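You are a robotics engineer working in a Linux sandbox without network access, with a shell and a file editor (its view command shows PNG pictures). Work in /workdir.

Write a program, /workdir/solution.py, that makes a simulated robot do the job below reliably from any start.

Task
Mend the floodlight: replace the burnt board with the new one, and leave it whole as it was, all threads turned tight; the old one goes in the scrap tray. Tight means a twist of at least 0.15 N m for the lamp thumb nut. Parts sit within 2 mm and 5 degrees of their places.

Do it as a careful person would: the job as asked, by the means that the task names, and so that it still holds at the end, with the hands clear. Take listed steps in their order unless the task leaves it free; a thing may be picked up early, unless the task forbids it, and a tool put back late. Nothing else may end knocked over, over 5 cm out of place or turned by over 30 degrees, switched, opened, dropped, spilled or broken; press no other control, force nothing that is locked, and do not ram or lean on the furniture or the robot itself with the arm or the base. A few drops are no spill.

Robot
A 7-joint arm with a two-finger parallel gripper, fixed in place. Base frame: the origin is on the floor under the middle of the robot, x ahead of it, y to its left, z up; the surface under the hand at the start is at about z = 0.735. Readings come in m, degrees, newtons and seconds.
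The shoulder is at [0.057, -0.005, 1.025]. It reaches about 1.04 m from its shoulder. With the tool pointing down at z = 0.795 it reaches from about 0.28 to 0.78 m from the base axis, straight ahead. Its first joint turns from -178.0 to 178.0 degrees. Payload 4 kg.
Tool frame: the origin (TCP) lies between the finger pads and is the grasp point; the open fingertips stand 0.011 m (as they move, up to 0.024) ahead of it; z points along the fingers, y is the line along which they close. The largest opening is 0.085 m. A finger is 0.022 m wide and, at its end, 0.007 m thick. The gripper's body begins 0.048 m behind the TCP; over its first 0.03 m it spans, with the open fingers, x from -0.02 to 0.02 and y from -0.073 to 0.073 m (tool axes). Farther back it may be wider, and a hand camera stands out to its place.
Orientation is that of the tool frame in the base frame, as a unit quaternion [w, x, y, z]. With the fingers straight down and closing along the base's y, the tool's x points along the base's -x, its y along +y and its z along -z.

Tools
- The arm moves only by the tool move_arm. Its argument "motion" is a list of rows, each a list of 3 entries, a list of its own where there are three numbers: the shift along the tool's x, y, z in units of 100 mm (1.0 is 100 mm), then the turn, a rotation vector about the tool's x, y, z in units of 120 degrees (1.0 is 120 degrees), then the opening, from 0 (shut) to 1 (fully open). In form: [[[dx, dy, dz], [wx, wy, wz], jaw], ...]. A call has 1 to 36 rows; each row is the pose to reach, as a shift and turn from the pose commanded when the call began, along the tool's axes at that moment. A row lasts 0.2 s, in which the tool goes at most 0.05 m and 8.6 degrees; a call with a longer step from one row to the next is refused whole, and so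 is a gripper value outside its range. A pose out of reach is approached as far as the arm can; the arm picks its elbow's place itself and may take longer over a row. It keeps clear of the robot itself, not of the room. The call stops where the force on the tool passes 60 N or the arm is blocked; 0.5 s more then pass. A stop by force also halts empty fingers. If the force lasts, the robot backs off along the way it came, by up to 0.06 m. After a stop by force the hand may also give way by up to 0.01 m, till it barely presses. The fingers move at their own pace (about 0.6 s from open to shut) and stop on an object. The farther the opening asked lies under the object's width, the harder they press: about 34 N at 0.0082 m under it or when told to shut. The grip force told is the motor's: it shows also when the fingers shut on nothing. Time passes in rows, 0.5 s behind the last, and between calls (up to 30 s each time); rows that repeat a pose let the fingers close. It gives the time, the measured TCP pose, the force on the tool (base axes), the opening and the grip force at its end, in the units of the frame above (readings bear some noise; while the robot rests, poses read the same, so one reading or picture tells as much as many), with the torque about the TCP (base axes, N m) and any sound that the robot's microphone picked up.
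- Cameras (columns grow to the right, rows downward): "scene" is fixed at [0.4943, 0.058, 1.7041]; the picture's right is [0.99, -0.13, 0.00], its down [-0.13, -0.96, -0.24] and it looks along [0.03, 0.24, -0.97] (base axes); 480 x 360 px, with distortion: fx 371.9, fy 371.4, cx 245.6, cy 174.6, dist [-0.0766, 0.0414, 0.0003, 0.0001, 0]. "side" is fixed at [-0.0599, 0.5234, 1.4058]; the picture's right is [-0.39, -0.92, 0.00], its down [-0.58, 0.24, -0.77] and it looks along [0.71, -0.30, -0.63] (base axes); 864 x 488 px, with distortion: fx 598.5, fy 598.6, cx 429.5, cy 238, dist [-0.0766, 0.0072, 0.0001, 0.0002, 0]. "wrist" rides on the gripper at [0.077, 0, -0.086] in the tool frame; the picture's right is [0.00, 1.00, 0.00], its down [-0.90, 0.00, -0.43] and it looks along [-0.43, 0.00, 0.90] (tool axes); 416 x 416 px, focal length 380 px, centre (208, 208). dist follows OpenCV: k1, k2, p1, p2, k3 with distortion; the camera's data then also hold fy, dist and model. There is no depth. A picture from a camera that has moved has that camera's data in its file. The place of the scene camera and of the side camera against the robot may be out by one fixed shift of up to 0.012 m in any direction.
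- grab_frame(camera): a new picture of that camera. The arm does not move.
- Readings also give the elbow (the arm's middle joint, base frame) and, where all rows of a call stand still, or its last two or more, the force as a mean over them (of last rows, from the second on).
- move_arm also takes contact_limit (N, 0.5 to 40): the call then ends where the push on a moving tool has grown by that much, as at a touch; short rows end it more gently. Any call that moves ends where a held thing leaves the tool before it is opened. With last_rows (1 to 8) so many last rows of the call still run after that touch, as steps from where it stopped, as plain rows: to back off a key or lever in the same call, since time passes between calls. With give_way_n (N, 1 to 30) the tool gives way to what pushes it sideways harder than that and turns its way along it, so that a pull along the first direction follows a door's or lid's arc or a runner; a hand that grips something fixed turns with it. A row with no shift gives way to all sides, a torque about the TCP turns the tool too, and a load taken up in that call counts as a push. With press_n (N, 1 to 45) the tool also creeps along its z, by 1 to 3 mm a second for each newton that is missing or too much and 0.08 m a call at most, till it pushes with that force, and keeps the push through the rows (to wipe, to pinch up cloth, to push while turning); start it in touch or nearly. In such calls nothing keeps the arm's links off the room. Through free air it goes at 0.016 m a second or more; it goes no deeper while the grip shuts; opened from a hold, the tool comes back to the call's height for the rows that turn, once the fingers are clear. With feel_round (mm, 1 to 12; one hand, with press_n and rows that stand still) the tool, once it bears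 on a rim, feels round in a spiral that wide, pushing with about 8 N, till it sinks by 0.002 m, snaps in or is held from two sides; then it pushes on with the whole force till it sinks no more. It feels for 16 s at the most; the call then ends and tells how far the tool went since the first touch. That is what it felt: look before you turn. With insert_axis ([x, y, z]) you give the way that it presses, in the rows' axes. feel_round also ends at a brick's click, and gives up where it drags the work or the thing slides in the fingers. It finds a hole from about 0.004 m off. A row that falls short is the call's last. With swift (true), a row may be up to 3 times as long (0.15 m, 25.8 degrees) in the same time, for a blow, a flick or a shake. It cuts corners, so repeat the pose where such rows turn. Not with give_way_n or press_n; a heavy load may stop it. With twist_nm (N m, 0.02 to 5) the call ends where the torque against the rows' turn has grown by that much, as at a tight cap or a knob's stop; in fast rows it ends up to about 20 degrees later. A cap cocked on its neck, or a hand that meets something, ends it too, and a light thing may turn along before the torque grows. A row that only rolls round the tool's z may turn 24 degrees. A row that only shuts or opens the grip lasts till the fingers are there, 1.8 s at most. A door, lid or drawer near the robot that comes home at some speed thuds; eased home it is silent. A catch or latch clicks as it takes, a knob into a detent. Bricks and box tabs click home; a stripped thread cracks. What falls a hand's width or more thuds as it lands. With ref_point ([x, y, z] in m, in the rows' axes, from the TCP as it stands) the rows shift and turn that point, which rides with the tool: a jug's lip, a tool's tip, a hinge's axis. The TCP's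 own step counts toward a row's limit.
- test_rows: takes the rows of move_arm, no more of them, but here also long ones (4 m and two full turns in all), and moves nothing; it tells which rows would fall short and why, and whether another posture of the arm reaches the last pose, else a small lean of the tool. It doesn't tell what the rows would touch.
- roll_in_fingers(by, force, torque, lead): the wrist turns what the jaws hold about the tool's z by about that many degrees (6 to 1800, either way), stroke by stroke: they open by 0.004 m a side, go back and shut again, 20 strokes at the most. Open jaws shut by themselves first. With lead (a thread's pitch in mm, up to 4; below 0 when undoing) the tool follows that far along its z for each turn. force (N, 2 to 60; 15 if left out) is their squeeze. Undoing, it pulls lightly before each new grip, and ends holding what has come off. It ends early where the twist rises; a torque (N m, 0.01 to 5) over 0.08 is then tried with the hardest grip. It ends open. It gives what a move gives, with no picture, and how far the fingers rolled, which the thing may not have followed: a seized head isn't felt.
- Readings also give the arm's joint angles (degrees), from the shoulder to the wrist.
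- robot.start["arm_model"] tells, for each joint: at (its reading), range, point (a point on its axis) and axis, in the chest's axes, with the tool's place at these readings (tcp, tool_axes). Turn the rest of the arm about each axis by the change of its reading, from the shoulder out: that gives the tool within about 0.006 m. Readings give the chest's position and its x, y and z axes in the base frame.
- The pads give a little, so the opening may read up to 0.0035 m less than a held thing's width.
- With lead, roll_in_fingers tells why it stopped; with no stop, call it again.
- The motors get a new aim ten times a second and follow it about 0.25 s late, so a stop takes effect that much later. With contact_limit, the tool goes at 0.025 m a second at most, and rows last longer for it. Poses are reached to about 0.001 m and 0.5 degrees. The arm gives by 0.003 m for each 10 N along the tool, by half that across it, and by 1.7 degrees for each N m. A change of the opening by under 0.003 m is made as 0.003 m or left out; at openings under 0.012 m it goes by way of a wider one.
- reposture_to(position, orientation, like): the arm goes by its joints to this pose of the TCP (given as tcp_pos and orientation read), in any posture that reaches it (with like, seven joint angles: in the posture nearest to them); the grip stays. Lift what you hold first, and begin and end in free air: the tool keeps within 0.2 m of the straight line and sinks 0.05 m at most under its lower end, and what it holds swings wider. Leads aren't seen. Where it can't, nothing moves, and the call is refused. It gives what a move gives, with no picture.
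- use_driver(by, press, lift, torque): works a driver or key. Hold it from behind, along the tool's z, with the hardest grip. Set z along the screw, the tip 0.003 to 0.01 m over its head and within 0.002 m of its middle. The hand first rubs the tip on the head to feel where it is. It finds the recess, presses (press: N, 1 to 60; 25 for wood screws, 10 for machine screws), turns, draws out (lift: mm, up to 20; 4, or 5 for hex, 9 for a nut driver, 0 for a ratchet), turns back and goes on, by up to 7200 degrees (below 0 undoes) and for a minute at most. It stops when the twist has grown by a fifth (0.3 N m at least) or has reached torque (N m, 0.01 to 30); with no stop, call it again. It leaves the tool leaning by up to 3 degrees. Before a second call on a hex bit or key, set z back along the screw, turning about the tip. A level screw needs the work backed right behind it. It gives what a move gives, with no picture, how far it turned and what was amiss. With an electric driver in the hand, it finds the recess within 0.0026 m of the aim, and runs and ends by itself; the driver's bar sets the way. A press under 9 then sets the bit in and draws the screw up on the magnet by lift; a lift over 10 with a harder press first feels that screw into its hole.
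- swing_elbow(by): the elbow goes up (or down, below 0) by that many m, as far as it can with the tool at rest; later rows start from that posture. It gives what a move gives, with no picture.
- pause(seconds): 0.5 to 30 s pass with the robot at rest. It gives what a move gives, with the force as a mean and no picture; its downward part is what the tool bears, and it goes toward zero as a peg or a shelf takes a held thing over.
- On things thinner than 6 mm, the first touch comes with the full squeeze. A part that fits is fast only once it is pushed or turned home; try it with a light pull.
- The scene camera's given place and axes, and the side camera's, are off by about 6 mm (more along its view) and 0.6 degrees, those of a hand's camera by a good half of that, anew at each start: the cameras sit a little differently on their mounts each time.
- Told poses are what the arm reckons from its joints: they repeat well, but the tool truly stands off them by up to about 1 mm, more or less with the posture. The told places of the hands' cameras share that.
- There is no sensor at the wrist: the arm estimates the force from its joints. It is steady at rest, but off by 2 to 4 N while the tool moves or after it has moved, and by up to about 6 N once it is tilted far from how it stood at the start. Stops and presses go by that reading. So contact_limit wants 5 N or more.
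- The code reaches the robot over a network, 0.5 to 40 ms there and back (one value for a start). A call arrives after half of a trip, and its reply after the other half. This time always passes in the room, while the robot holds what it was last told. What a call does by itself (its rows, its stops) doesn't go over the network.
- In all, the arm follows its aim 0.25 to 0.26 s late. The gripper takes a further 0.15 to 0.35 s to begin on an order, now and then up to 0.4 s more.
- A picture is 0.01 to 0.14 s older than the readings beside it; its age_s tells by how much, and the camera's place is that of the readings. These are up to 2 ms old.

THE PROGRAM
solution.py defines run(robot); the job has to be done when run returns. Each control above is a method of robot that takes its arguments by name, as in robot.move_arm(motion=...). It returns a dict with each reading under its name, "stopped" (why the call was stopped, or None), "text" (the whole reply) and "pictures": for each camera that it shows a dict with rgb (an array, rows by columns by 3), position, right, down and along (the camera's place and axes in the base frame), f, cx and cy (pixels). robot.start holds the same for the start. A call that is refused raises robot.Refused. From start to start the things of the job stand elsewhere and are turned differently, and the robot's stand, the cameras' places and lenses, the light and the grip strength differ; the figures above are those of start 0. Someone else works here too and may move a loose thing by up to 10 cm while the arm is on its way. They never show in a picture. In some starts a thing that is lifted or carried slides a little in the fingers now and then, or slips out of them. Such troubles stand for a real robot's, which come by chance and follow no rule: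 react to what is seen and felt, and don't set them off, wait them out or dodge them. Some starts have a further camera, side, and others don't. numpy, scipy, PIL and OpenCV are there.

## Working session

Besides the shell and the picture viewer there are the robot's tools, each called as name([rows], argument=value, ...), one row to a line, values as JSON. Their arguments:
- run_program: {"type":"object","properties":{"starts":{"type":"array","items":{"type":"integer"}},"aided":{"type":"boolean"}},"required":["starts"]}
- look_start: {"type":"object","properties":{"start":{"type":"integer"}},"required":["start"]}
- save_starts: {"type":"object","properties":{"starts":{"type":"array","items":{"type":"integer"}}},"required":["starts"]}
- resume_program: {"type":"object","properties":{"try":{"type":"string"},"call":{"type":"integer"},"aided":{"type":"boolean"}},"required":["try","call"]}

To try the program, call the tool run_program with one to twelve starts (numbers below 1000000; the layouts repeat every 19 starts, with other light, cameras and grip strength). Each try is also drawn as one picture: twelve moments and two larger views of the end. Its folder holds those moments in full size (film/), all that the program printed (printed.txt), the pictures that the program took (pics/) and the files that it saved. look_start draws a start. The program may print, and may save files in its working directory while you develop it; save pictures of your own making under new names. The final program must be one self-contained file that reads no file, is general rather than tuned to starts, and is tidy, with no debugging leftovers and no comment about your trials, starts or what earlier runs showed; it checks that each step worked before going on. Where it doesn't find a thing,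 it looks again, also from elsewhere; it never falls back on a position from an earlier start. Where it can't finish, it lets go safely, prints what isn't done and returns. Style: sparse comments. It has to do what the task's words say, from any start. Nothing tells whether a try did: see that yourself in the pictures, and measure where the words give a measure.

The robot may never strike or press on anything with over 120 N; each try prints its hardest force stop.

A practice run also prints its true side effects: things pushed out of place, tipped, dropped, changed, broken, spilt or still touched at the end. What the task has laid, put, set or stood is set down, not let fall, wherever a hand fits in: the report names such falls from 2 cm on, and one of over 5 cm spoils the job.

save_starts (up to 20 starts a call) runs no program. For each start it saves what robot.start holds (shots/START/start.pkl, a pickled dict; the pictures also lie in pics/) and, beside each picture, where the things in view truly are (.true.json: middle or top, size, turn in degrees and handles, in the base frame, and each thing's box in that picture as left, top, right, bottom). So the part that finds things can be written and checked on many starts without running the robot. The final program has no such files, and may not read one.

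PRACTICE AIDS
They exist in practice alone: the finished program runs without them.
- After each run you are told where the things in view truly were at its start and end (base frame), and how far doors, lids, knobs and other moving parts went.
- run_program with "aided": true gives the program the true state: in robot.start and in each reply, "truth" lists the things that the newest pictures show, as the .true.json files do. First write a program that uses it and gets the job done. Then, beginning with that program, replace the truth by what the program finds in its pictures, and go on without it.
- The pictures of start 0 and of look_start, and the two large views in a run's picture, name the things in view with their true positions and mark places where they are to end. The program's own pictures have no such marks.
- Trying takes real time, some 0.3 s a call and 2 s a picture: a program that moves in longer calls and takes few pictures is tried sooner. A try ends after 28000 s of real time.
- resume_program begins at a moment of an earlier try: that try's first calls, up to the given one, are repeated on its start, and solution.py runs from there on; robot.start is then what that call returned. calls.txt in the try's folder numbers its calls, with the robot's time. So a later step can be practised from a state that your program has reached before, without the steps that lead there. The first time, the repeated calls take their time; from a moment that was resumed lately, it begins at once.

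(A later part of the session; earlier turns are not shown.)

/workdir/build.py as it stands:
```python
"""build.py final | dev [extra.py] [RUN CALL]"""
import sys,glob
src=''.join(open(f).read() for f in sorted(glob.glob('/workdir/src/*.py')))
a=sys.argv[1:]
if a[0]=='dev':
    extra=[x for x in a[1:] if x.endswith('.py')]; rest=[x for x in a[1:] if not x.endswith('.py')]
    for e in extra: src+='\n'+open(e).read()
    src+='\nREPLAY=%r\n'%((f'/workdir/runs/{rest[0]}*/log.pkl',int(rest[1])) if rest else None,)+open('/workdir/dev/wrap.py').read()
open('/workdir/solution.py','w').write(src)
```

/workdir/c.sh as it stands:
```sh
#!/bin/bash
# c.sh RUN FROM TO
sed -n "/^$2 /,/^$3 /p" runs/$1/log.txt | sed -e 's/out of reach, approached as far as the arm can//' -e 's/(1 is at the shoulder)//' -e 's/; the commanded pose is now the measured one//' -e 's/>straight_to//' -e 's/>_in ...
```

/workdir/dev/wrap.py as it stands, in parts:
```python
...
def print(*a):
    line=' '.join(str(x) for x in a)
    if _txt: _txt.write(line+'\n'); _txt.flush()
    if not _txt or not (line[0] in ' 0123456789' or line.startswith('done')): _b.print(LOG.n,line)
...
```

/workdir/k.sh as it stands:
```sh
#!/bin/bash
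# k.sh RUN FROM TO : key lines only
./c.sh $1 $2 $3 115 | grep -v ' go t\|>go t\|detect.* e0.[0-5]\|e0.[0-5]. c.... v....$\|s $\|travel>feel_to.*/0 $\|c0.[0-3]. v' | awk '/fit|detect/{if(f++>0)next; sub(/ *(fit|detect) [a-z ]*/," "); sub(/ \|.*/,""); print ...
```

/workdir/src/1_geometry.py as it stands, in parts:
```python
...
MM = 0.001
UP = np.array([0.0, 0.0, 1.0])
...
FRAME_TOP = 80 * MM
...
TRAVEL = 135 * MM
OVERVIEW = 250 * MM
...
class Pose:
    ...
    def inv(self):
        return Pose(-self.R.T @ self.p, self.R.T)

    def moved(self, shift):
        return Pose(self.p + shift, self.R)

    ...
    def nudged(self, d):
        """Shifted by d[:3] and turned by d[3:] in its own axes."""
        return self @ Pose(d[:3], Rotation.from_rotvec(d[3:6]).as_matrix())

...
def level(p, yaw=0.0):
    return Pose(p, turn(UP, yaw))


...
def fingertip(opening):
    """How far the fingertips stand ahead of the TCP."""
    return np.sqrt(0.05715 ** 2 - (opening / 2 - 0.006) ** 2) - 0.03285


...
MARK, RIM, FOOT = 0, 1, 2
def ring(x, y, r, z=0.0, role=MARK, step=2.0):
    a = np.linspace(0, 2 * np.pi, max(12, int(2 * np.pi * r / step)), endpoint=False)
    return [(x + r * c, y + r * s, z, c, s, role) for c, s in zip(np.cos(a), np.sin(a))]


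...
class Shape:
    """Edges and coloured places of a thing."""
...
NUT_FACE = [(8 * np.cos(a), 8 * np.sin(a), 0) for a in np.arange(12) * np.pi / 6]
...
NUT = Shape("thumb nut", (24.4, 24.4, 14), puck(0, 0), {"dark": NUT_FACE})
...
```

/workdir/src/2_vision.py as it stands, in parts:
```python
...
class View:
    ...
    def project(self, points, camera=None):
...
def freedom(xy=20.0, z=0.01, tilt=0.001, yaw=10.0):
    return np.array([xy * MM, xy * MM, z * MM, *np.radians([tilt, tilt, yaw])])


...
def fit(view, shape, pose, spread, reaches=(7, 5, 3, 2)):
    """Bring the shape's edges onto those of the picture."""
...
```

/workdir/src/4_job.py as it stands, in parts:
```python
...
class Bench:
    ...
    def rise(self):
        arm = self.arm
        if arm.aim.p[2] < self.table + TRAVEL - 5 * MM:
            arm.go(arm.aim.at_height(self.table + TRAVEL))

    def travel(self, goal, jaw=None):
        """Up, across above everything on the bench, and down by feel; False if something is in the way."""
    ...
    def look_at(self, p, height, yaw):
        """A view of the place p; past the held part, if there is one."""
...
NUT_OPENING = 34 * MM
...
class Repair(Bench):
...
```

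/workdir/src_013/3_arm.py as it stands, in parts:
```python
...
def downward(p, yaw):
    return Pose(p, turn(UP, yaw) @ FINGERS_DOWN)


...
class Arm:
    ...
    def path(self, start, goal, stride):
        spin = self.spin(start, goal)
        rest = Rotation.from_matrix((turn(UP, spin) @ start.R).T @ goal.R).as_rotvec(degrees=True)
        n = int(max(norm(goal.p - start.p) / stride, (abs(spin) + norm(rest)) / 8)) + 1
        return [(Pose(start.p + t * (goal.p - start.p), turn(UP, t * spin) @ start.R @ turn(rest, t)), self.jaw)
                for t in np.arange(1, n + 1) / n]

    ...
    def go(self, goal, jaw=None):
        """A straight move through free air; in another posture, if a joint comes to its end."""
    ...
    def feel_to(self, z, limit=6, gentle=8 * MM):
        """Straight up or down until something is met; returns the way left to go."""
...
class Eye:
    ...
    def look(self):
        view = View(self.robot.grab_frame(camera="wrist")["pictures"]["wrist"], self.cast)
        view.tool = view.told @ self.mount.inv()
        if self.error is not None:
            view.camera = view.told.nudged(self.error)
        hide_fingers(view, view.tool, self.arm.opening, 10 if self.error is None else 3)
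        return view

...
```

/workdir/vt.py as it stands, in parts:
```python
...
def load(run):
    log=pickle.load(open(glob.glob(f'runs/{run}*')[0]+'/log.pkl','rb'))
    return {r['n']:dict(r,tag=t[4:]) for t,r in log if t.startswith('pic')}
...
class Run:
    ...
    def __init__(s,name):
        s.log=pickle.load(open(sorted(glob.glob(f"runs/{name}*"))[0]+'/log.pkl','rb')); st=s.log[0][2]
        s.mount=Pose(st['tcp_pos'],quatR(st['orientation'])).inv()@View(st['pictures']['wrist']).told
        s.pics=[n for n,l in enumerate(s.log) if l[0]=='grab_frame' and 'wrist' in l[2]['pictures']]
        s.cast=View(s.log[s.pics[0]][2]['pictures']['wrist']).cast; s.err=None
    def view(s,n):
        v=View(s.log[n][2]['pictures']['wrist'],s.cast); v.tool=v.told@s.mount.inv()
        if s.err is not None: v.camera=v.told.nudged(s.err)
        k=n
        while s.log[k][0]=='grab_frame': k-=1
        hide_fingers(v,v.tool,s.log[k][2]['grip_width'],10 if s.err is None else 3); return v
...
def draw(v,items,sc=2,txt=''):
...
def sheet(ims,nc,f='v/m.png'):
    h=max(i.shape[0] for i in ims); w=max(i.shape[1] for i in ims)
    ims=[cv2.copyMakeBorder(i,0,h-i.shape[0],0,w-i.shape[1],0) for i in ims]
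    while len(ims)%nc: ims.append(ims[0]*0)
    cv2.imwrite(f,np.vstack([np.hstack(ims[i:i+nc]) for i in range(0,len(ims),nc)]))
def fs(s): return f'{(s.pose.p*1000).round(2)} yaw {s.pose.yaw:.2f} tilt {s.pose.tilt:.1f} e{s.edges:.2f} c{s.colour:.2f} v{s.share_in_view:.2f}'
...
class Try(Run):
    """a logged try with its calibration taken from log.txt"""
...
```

```bash
cd /workdir && ./k.sh 014_start53 104 250 | cut -c1-120 | head -64; echo -----; ./k.sh 014_start58 284 404 | cut -c1-120 | head -60
```

```text
104 PIC [504.9 434.3 807.4] y134.6 t0.1 e0.98 c1.00 v1.00
105 pick_up>grip [505.3 434.8 822.6] F [1.5, -0.2, -0.5] w50.0/40 
106 pick_up>lift>feel_to [505.7 435.2 869.9] F [1.1, -0.4, -2.3] w50.0/40 
INJECT 4 ['far', 6]
Looking again: the cover pane slipped out of the fingers.
109 grip [499.9 437. 869.9] F [1.8, 0.0, -1.3] w58.0/0 
110 PIC112 PIC114 PIC116 PIC 5.1s [423.1 409.8 731.3] y127.1 t11.9 e0.73 c1.00 v1.00
119 PIC122 PIC124 PIC126 PIC128 PIC130 PIC132 PIC [505.9 428.6 772.4] y125.2 t53.4 e0.83 c1.00 v1.00
134 PIC [476.2 419.3 822.1] y125.5 t33.4 e0.69 c0.82 v0.41
136 PIC138 PIC [477.5 418.8 818.7] y135.1 t40.5 e0.64 c0.90 v0.47
140 PIC142 PIC144 PIC [478.6 419.4 822.8] y133.2 t27.5 e0.87 c1.00 v1.00
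147 PIC [550.6 423. 760.8] y127.3 t12.4 e0.71 c1.00 v1.00
150 PIC152 PIC154 PIC157 PIC [555.4 404.6 799.6] y12.7 t17.8 e0.74 c1.00 v0.51
160 PIC [527.4 415.8 758.6] y128.2 t38.4 e0.64 c1.00 v1.00
162 PIC164 PIC [465.4 389.6 731.5] y132.7 t42.7 e0.61 c0.91 v1.00
166 pick_up>travel>feel_to [487.5 373. 841.3] F [0.7, 0.5, 0.6] w59.8/1 | 5: CONTACT 
167 pick_up>travel>feel_to [486.7 372.8 841.3] F [-0.1, 1.4, 1.2] w59.8/2 | 2: CONTACT 
168 PIC171 PIC173 PIC175 PIC [474.9 408.4 787.1] y130.2 t48.3 e0.85 c1.00 v1.00
177 pick_up>travel>feel_to [465.9 402.3 840.5] F [1.4, 0.2, -1.4] w59.0/0 | 4: CONTACT 
179 PIC 0.8s [463.1 410.8 806. ] y133.9 t3.4 e0.91 c1.00 v0.87
183 PIC 1.1s [424.6 402.1 743.1] y136.4 t5.2 e0.80 c1.00 v0.94
187 PIC [429.6 397.5 741.9] y135.9 t0.7 e0.99 c1.00 v1.00
189 pick_up>feel_to [402.1 425.8 776. ] F [2.3, -0.4, 0.8] w55.1/0 | 4: CONTACT 
190 pick_up>feel_to [401. 426.2 775.4] F [1.9, -0.1, 2.2] w55.1/0 | 2: CONTACT 
195 PIC [430.8 396.4 741.6] y135.8 t1.6 e1.00 c1.00 v1.00
197 pick_up>feel_to [416.4 410.5 776.5] F [0.6, -0.6, 1.6] w55.1/0 | 4: CONTACT 
198 pick_up>feel_to [417.1 410.5 776.7] F [1.7, -1.2, 2.0] w55.1/0 | 2: CONTACT 
203 PIC [430.3 396.7 741.6] y135.8 t1.2 e1.00 c1.00 v1.00
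205 pick_up>feel_to [423.7 404. 776.7] F [0.2, -0.3, 0.5] w55.1/0 | 3: CONTACT 
206 pick_up>feel_to [423.9 404.3 776.8] F [0.8, -1.7, -0.4] w55.1/0 | 2: CONTACT 
211 PIC [430.4 396.9 741.4] y135.8 t0.8 e1.00 c1.00 v1.00
213 pick_up>feel_to [430.3 397.4 776.7] F [0.6, 1.0, -1.2] w55.1/0 | 4: CONTACT 
214 pick_up>feel_to [430.2 397.4 776.7] F [0.8, -0.4, -0.3] w55.1/0 | 2: CONTACT 
219 PIC [430.1 396.6 741.8] y135.8 t0.1 e1.00 c1.00 v0.75
221 pick_up>feel_to [401.3 425.9 775.4] F [-1.0, 0.2, -0.3] w55.1/0 | 4: CONTACT 
222 pick_up>feel_to [401.7 425.6 775.7] F [0.0, -0.7, 0.5] w55.1/0 | 2: CONTACT 
227 PIC [429.9 397.1 741.9] y135.8 t0.5 e0.99 c1.00 v1.00
229 pick_up>feel_to [416.2 411.6 777. ] F [1.2, 1.3, -0.6] w55.1/0 | 4: CONTACT 
230 pick_up>feel_to [416. 411.8 776.9] F [0.9, -0.2, 0.5] w55.1/0 | 2: CONTACT 
235 PIC [429.6 397.5 741.9] y135.8 t0.9 e0.99 c1.00 v1.00
237 pick_up>feel_to [423.2 405.1 777.2] F [-1.0, 0.3, 1.3] w55.1/0 | 4: CONTACT 
238 pick_up>feel_to [423.4 405.2 776.8] F [1.3, -0.5, -0.3] w55.1/0 | 2: CONTACT 
243 PIC [429.5 397.7 741.9] y135.8 t1.1 e1.00 c1.00 v1.00
245 pick_up>feel_to [430.3 398. 777.2] F [-0.6, 0.0, 1.1] w55.1/0 | 4: CONTACT 
246 pick_up>feel_to [430.1 398. 776.9] F [-0.1, -0.5, 0.3] w55.1/0 | 2: CONTACT 
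Not done, from this step on: take off the cover pane (the cover pane can't be gripped).
248 withdraw>grip [429.6 397.9 793.1] F [1.3, -0.9, -1.7] w63.4/0 
-----
284 pick_up>grip [444.2 393.7 762.3] F [-0.5, 0.7, -1.6] w50.0/42 
INJECT 11 ['left', 30]
Looking again: the cover pane slipped out of the fingers.
289 grip [551.6 312.3 870.7] F [-0.5, 0.9, -0.8] w57.5/0 
290 PIC 1.7s [509.9 257. 741.2] y123.1 t2.1 e1.00 c1.00 v0.82
292 PIC [510.1 257.8 742.8] y122.9 t2.7 e1.00 c1.00 v1.00
295 PIC [509.8 257.8 743.4] y122.9 t2.9 e1.00 c1.00 v0.75
297 PIC [509.9 257.9 743.2] y123.0 t3.0 e1.00 c1.00 v0.75
299 pick_up>feel_to [531.5 224.9 774.1] F [-1.7, 0.0, 0.8] w55.2/0 | 4: CONTACT 
300 pick_up>feel_to [531.3 224.5 773.3] F [-2.5, 0.3, 0.6] w55.2/0 | 2: CONTACT 
301 pick_up>feel_to [531.2 224.1 772.9] F [-2.2, 0.9, 0.5] w55.2/0 | 3: CONTACT 
306 PIC [509.6 258.2 743.3] y122.9 t3.3 e1.00 c0.91 v1.00
308 pick_up>feel_to [532.3 225. 773.5] F [-1.0, -0.6, -0.9] w55.2/0 | 4: CONTACT 
309 pick_up>feel_to [532.8 225.2 773.6] F [-1.2, -0.5, 0.1] w55.2/0 | 3: CONTACT 
315 PIC [509.7 258. 743.6] y122.9 t3.0 e1.00 c1.00 v0.75
317 pick_up>feel_to [530.5 223.8 772.5] F [-1.6, 2.3, 1.2] w55.2/0 | 5: CONTACT 
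318 pick_up>feel_to [530.7 223.7 772.2] F [-1.5, 2.4, 1.5] w55.2/0 | 2: CONTACT 
323 PIC [509.5 258.1 743.3] y122.9 t3.4 e1.00 c0.91 v1.00
325 pick_up>feel_to [531.3 224.3 773.5] F [-3.0, -0.1, -1.0] w55.2/0 | 4: CONTACT 
326 pick_up>feel_to [531.1 223.9 773.2] F [-2.2, -1.4, -0.5] w55.2/0 | 2: CONTACT 
331 PIC [509.7 258. 743.4] y122.9 t3.3 e1.00 c1.00 v0.75
333 pick_up>feel_to [531.4 224.1 772.4] F [-1.9, -0.4, 1.4] w55.2/0 | 5: CONTACT 
334 pick_up>feel_to [531.6 224. 772.8] F [-3.6, -1.3, 2.2] w55.2/0 | 2: CONTACT 
340 PIC [509.6 258.1 743.5] y122.9 t3.4 e1.00 c0.91 v1.00
342 pick_up>feel_to [531.2 223.6 772.8] F [-2.2, 2.8, -0.2] w55.2/0 | 5: CONTACT 
343 pick_up>feel_to [531.4 223.6 772.8] F [-2.7, 2.7, -0.8] w55.2/0 | 1: CONTACT 
348 PIC [509.7 258. 743.3] y123.0 t3.2 e1.00 c1.00 v0.75
350 pick_up>feel_to [531.5 224. 772.6] F [-1.7, 1.3, 1.8] w55.2/0 | 4: CONTACT 
351 pick_up>feel_to [531.2 224.9 772.8] F [-1.9, 1.7, 2.8] w55.2/0 | 2: CONTACT 
356 PIC [509.5 258.3 743.4] y122.9 t3.3 e1.00 c0.91 v1.00
358 pick_up>feel_to [530.6 225.3 773.7] F [-0.5, 1.6, -0.6] w55.2/0 | 4: CONTACT 
359 pick_up>feel_to [531. 225.2 773.3] F [-0.5, 2.0, -0.8] w55.2/0 | 2: CONTACT 
364 PIC [509.8 258.1 743.3] y123.0 t3.3 e1.00 c1.00 v1.00
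366 pick_up>feel_to [520.3 241.4 775.4] F [-1.6, 0.2, 1.5] w55.2/0 | 4: CONTACT 
367 pick_up>feel_to [520.4 241.4 775.3] F [-1.1, 0.1, 1.8] w55.2/0 | 2: CONTACT 
372 PIC [509.9 258.2 743.4] y122.9 t3.3 e0.98 c0.91 v1.00
374 pick_up>feel_to [519.5 241.4 774.9] F [-3.7, 1.7, 0.6] w55.2/0 | 4: CONTACT 
375 pick_up>feel_to [519.9 241.6 775.1] F [-1.7, 1.3, 1.8] w55.2/0 | 2: CONTACT 
380 PIC [509.6 258. 743.4] y122.9 t2.7 e1.00 c1.00 v0.75
382 pick_up>feel_to [531.1 223.9 772.8] F [-1.6, -0.5, -0.7] w55.2/0 | 4: CONTACT 
383 pick_up>feel_to [530.6 224.7 772.4] F [-0.3, -0.3, 1.5] w55.2/0 | 2: CONTACT 
389 PIC [509.6 258. 743.2] y122.9 t2.9 e1.00 c1.00 v1.00
391 pick_up>feel_to [520.1 240.4 776.1] F [-2.5, 2.0, 2.7] w55.2/0 | 4: CONTACT 
392 pick_up>feel_to [521.1 240.4 776.1] F [-1.8, 1.3, 1.9] w55.2/0 | 2: CONTACT 
397 PIC [509.7 258.1 743.5] y122.9 t3.5 e1.00 c0.91 v1.00
399 pick_up>feel_to [531.6 224.4 774. ] F [-3.3, -0.4, 3.0] w55.2/0 | 4: CONTACT 
400 pick_up>feel_to [531.3 224. 773.6] F [-2.3, -0.2, 2.3] w55.2/0 | 2: CONTACT 
Not done, from this step on: put on the cover pane (the cover pane can't be gripped).
402 withdraw>grip [531.2 223.8 793.7] F [-1.3, 0.9, -0.9] w63.2/0 
```

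```bash
cd /workdir && cat > t24.py <<'E'
from vt import *
def over(rc): return Shape("thumb nut",(24.4,24.4,14),ring(0,0,12.35,-4.5,RIM,1.3)+ring(0,0,12.35,-14,FOOT,1.3)+ring(0,0,3.1,0,MARK,1.0)+ring(0,0,rc,0,MARK,1.3),{"dark":NUT_FACE})
ims=[]
for run,n,p in (('014_start56',333,(385,173,749)),('014_start56',336,(385,173,749)),('014_start56',343,(413.7,202,749)),('014_start56',390,(376,181,749)),('014_start56',393,(376,181,749)),('014_start57',313,(438.5,197,749)),('014_start57',317,(438.5,197,749)),('014_start57',320,(438.5,197,749)),('014_start59',48,(280,259,749)),('014_start59',57,(313,215.5,749)),('014_start59',60,(313,215.5,749)),('014_start59',72,(314,244.5,749))):
    t=Try(run); v=t.view(n); z=t.lamp.p[2]-0.066
    out=[]
    for sh in [NUT]+[over(r) for r in (6,6.5,7,7.5)]:
        s=fit(v,sh,level([p[0]*MM,p[1]*MM,z]),freedom()); out.append(f'{s.edges:.2f}')
    sh=over(7); s=fit(v,sh,level([p[0]*MM,p[1]*MM,z]),freedom()); s2=fit(v,sh,s.pose,freedom(z=10,tilt=6))
    print(run,n,out,fs(s),'|',fs(s2))
    u=v.project(s.pose.p[None])[0].astype(int)*4
    v.image=np.clip(v.image*2,0,255)
    im=draw(v,[(sh,s.pose)],4)[max(0,u[1]-200):u[1]+200,max(0,u[0]-200):u[0]+200]; ims.append(im)
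sheet(ims,4)
E
python3 t24.py
```

```text
014_start56 333 ['0.97', '0.27', '0.35', '0.34', '0.33'] [386.46 171.52 749.2 ] yaw 0.16 tilt 0.0 e0.34 c1.00 v1.00 | [385.32 173.37 755.06] yaw 0.30 tilt 5.4 e0.58 c1.00 v1.00
014_start56 336 ['0.96', '0.32', '0.30', '0.31', '0.29'] [385.44 173.14 749.2 ] yaw -0.00 tilt 0.0 e0.31 c1.00 v1.00 | [384.61 174.01 751.65] yaw 0.62 tilt 12.0 e0.42 c1.00 v1.00
014_start56 343 ['0.85', '0.74', '0.94', '0.93', '0.89'] [412.93 202.69 749.2 ] yaw 0.00 tilt 0.0 e0.93 c1.00 v1.00 | [413.1  202.71 748.79] yaw 0.04 tilt 0.6 e0.91 c1.00 v1.00
014_start56 390 ['0.74', '0.65', '0.81', '0.86', '0.73'] [375.51 181.14 749.2 ] yaw -0.05 tilt 0.0 e0.86 c1.00 v1.00 | [375.18 181.44 750.3 ] yaw -0.03 tilt 0.3 e0.89 c1.00 v1.00
014_start56 393 ['0.42', '0.60', '0.72', '0.86', '0.68'] [375.47 181.49 749.2 ] yaw -0.00 tilt 0.0 e0.86 c1.00 v1.00 | [375.68 181.23 748.7 ] yaw 0.01 tilt 0.8 e0.86 c1.00 v1.00
014_start57 313 ['0.63', '0.58', '0.64', '0.87', '0.63'] [437.97 197.12 748.3 ] yaw -2.14 tilt 0.0 e0.87 c1.00 v1.00 | [437.64 197.4  749.41] yaw -2.15 tilt 0.3 e0.93 c1.00 v1.00
014_start57 317 ['0.53', '0.64', '0.78', '0.84', '0.67'] [438.43 197.43 748.3 ] yaw -0.00 tilt 0.0 e0.84 c1.00 v1.00 | [438.54 197.39 748.02] yaw -0.05 tilt 0.2 e0.85 c1.00 v1.00
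014_start57 320 ['0.32', '0.55', '0.61', '0.71', '0.54'] [438.25 197.27 748.3 ] yaw -3.86 tilt 0.0 e0.71 c1.00 v1.00 | [439.17 197.07 746.96] yaw -3.87 tilt 0.3 e0.70 c1.00 v1.00
014_start59 48 ['0.90', '0.59', '0.77', '0.82', '0.75'] [280.11 258.99 749.5 ] yaw 0.07 tilt 0.0 e0.82 c1.00 v1.00 | [280.04 259.49 750.86] yaw 0.06 tilt 0.2 e0.85 c1.00 v1.00
014_start59 57 ['0.55', '0.69', '0.81', '0.86', '0.70'] [313.09 215.69 749.5 ] yaw 0.00 tilt 0.0 e0.86 c1.00 v1.00 | [313.17 215.61 749.41] yaw 0.02 tilt 0.5 e0.86 c1.00 v1.00
014_start59 60 ['0.37', '0.56', '0.66', '0.86', '0.61'] [312.57 216.04 749.5 ] yaw -2.73 tilt 0.0 e0.86 c1.00 v1.00 | [313.14 215.5  748.45] yaw -2.71 tilt 0.9 e0.86 c1.00 v1.00
014_start59 72 ['0.85', '0.74', '0.96', '0.97', '0.80'] [314.13 244.43 749.5 ] yaw 0.00 tilt 0.0 e0.97 c1.00 v1.00 | [314.02 244.52 749.62] yaw 0.01 tilt 0.7 e0.97 c1.00 v1.00
```

View /workdir/v/m.png

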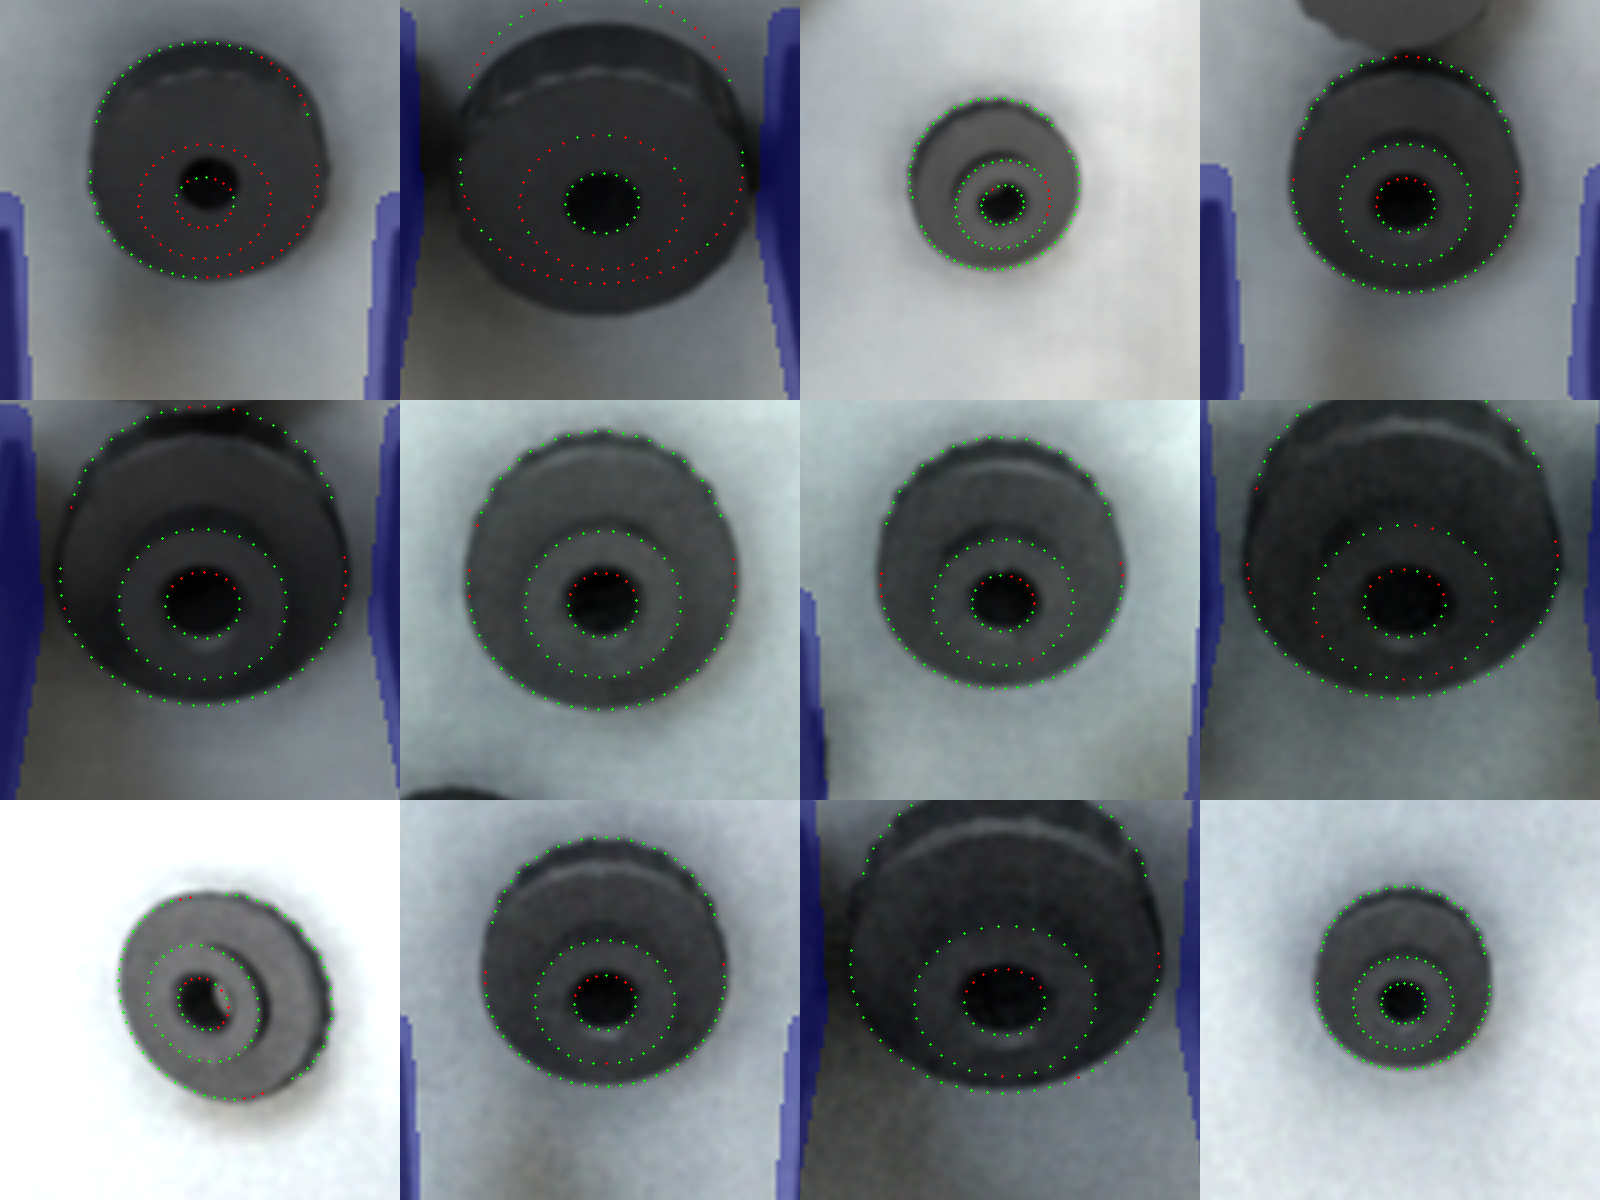

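```bash
cd /workdir && cat > dev/flip.py <<'E'
# ======== flip experiment
def _qt(self, middle, yaw, xz, leans, rise):
    arm=self.arm
    grip=Pose([xz[0]*MM,0,fingertip(NUT.width)+xz[1]*MM]).inv()
    start,end=(downward(middle,yaw).nudged([0,0,0,0,np.radians(l),0])@grip for l in leans)
    end=end.moved(UP*rise)
    self.travel(start.moved(UP*25*MM),NUT_OPENING)
    print('left',arm.feel_to(start.p[2],8,4*MM))
    self.eye.look()
    arm.grip(0)
    arm.go(start.moved(UP*25*MM)); arm.go(end.moved(UP*15*MM))
    self.eye.look()
    print('left',arm.feel_to(end.p[2]-2*MM,6,8*MM))
    arm.grip(NUT_OPENING)
    self.eye.look()
    self.rise()
def run(robot):
    import vt
    J=Repair(robot); T=vt.Try('014_start59'); arm=J.arm
    J.lamp=T.lamp; J.table=T.lamp.p[2]-FRAME_TOP; J.eye.error=T.err; J.eye.cast=T.cast
    robot.n=robot.upto; robot.log+=robot.replay[1:robot.upto+1]
    arm.reply=robot.replay[robot.upto-1][2]; arm.aim=arm.tool
    p=np.array([.3141,.2445,J.table+4.75*MM]); yaw=J.lamp.yaw+180
    _qt(J,p,yaw,(3,-1.4),(-20,60),8.1*MM)
    for h,a in ((TRAVEL,0),(70*MM,0),(TRAVEL,90),(OVERVIEW,130)): J.look_at(p,h,yaw+a)
    J.travel(downward(p+UP*60*MM,yaw),NUT_OPENING); J.eye.look()
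    _qt(J,p+UP*7.45*MM,yaw,(-4,-4),(-30,60),-2.95*MM)
    J.look_at(p,TRAVEL,yaw)
import sys; sys.path.insert(0,'/workdir')
E
sed -i 's#f"runs/{name}\*"#f"/workdir/runs/{name}*"#g' vt.py; grep -n "runs/" vt.py; python3 build.py dev dev/flip.py 014_start59 72; sed -n 70,75p runs/014_start59/calls.txt
```

```text
6:    log=pickle.load(open(glob.glob(f'runs/{run}*')[0]+'/log.pkl','rb'))
15:        s.log=pickle.load(open(sorted(glob.glob(f"/workdir/runs/{name}*"))[0]+'/log.pkl','rb')); st=s.log[0][2]
50:        super().__init__(name); s.dir=sorted(glob.glob(f"/workdir/runs/{name}*"))[0]; s.txt=open(s.dir+'/log.txt').read()
70 199.2 s move_arm
71 200.5 s move_arm
72 200.5 s grab_frame
73 203.9 s move_arm
74 205.4 s swing_elbow
75 207.9 s move_arm
```

resume_program(try="014_start59", call=72)

```text
start 59: the program ran to its end; ended at 267 s after 41 calls; force stops 0; side effects: none; picture: runs/015_start59/film.png
truly, at the start (base frame, m): new board middle [0.396, 0.522, 0.749], turned -55.0 degrees; spacer plate middle [0.4, 0.329, 0.78], turned -45.0 degrees; reflector block middle [0.4, 0.329, 0.792], turned -45.0 degrees; cover pane middle [0.4, 0.329, 0.804], turned -45.0 degrees; front frame middle [0.4, 0.329, 0.811], turned -45.0 degrees; lamp thumb nut middle [0.364, 0.364, 0.822], turned -45.0 degrees; lamp thumb nut middle [0.435, 0.293, 0.822], turned -45.0 degrees; burnt board middle [0.4, 0.329, 0.775], turned -45.0 degrees; scrap tray top [0.585, 0.237, 0.739], turned -25.0 degrees; scrap tray middle [0.585, 0.237, 0.747], turned -25.0 degrees
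truly, at the end (base frame, m): new board middle [0.396, 0.522, 0.749], turned -55.0 degrees; spacer plate middle [0.4, 0.329, 0.78], turned -45.0 degrees; reflector block middle [0.4, 0.329, 0.792], turned -45.0 degrees; cover pane middle [0.4, 0.329, 0.804], turned -45.0 degrees; front frame middle [0.4, 0.329, 0.811], turned -45.0 degrees; lamp thumb nut middle [0.314, 0.245, 0.742], turned -144.0 degrees; lamp thumb nut middle [0.435, 0.293, 0.822], turned -45.0 degrees; burnt board middle [0.4, 0.329, 0.775], turned -45.0 degrees; scrap tray top [0.585, 0.237, 0.739], turned -25.0 degrees; ribbed parts rest middle [0.31, 0.462, 0.741], turned -55.0 degrees; scrap tray middle [0.585, 0.237, 0.747], turned -25.0 degrees; o-ring tin middle [0.131, 0.541, 0.744], turned -37.0 degrees; spare cell case middle [0.209, 0.619, 0.744], turned -49.0 degrees
truly, parts that move: blue shipping box right side turns from 90 (shut) to 0 (open) degrees: 0 at the start, 0 to 0 on the way, 0 at the end; blue shipping box right back ear turns from 90 (shut) to 0 (open) degrees: 0 at the start, 0 to 0 on the way, 0 at the end; blue shipping box right front ear turns from 90 (shut) to 0 (open) degrees: -0 at the start, -0 to -0 on the way, -0 at the end; blue shipping box right lid wing turns from 90 (shut) to 0 (open) degrees: 0 at the start, 0 to 0 on the way, 0 at the end
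75 left 0.0
81 left 0.0
101 left 0.0
108 left 0.002804550062700195
```

```bash
cd /workdir && cut -c1-150 runs/015_start59/log.txt; cat > t25.py <<'E'
from vt import *
t=Try('014_start59'); t.log=pickle.load(open('runs/015_start59/log.pkl','rb'))
ns=[n for n,l in enumerate(t.log) if l[0]=='grab_frame' and n>72]
sheet([draw(t.view(n),[],1,str(n)) for n in ns],4)
E
python3 t25.py
```

```text
73 _qt>travel>go t206.6 [317.9 241.2 871. ] F [-0.9, -0.5, 0.9] w32.8/0 j 9 27 -23 115 -13 45 -65  
74 _qt>travel>feel_to t210.6 [316.8 241.3 787.8] F [-0.2, -0.1, 1.6] w32.8/0 j 11 38 -21 120 -12 30 -62  
75 _qt>feel_to t212.9 [317.1 241.5 763.1] F [-0.7, 0.1, 1.5] w32.8/0 j 11 41 -20 120 -12 26 -61  
left 0.0
76 PIC _qt
77 _qt>grip t214.1 [317.1 241.5 763.1] F [-0.6, 0.3, 1.7] w24.1/40 j 11 41 -20 120 -12 26 -61  
78 _qt>go t215.0 [317.1 241.4 788.1] F [0.0, 0.5, 0.8] w24.1/40 j 11 38 -21 120 -13 30 -62  
79 _qt>go t218.0 [298.3 259.9 772.3] F [-0.3, -0.3, -0.2] w24.1/40 j 107 66 36 104 15 54 -137  
80 PIC _qt
81 _qt>feel_to t220.7 [298.9 259.6 756.4] F [-1.4, -1.1, 3.9] w24.1/40 j 107 69 36 103 15 53 -138  
left 0.0
82 _qt>grip t221.8 [298.6 259.5 756. ] F [-1.5, -1.5, 3.7] w33.9/0 j 107 69 36 103 15 53 -138  
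83 PIC _qt
84 _qt>rise>go t223.1 [298.8 260.  871.2] F [-1.1, 0.1, 0.5] w33.9/0 j 110 54 41 106 19 62 -132  
85 look_at>travel>go t225.4 [315.3 243.4 871. ] F [-1.5, -1.0, 0.2] w85.3/0 j 55 20 15 119 -7 41 -80  
86 PIC look_at
87 look_at>travel>go t226.4 [298.2 260.1 871.1] F [-0.1, -1.0, 1.6] w85.3/0 j 59 20 14 118 -7 41 -84  
88 look_at>travel>feel_to t229.7 [298.1 260.5 806.2] F [0.8, -0.9, 1.8] w85.3/0 j 56 29 11 122 -11 29 -80  
89 PIC look_at
90 travel>rise>go t230.8 [297.9 260.6 871.3] F [-1.1, -0.6, 0.5] w85.3/0 j 59 20 14 118 -7 41 -84  
91 look_at>travel>go t233.9 [314.9 245.8 871.3] F [-1.4, 1.1, 1.4] w85.3/0 j 37 21 -8 118 4 41 -3  
92 PIC look_at
93 look_at>travel>go t235.9 [317.4 287.6 986.1] F [-0.9, 0.1, 1.1] w85.3/0 j 32 15 -19 101 5 64 31  
94 PIC look_at
95 travel>go t240.0 [313.8 244.8 870.5] F [-0.5, -0.3, 1.4] w34.5/0 j 50 20 7 119 -4 40 -84  
96 travel>feel_to t243.5 [312.9 244.4 800.5] F [0.0, 0.9, 0.7] w34.5/0 j 48 29 6 123 -6 27 -82  
97 PIC 
98 travel>rise>go t244.7 [314.2 244.9 871.1] F [-0.2, 0.2, 0.0] w34.5/0 j 50 20 8 119 -4 40 -84  
99 _qt>travel>go t246.2 [323.8 235.2 870.4] F [-0.7, -0.3, 0.8] w34.5/0 j 12 29 -8 113 -28 53 -44  
100 _qt>travel>feel_to t250.2 [323.  234.9 788.2] F [1.4, -1.0, 2.4] w34.5/0 j 11 40 -9 116 -32 41 -36  
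101 _qt>feel_to t252.6 [323.  235.4 763.2] F [-0.3, 0.1, 1.8] w34.5/0 j 11 44 -10 116 -33 37 -34  
left 0.0
102 PIC _qt
103 _qt>grip t253.9 [323.  235.3 763.3] F [-0.4, -0.1, 2.4] w24.4/40 j 11 44 -10 116 -33 37 -34  
104 _qt>go t254.8 [323.  235.  788.3] F [0.6, -0.7, 1.1] w24.4/40 j 11 40 -9 116 -32 41 -36  
105 _qt>go t258.0 [302.8 255.7 773.9] F [0.1, -2.3, 0.4] w24.4/40 j 115 73 50 105 0 51 -121  
106 PIC _qt
107 _qt>feel_to t260.9 [303.  255.4 759. ] F [-0.9, -0.3, 0.9] w24.4/40 j 114 74 49 105 -1 50 -121 | stopped in row 10: CONTACT 
108 _qt>feel_to t262.4 [302.8 255.4 759. ] F [-1.0, 0.1, 0.6] w24.4/40 j 114 74 49 105 -1 51 -121 | stopped in row 4: CONTACT 
left 0.002804550062700195
109 _qt>grip t263.6 [302.8 255.3 759. ] F [-1.1, -0.1, 0.3] w33.9/0 j 114 74 49 105 -1 51 -121  
110 PIC _qt
111 _qt>rise>go t264.9 [302.8 255.8 870.7] F [-1.0, -1.5, -0.7] w33.9/0 j 118 61 57 108 5 58 -116  
112 look_at>travel>go t267.2 [315.2 243.5 870.3] F [-0.5, 0.6, 0.1] w85.3/0 j 71 22 36 119 -19 43 -67  
113 PIC look_at
```

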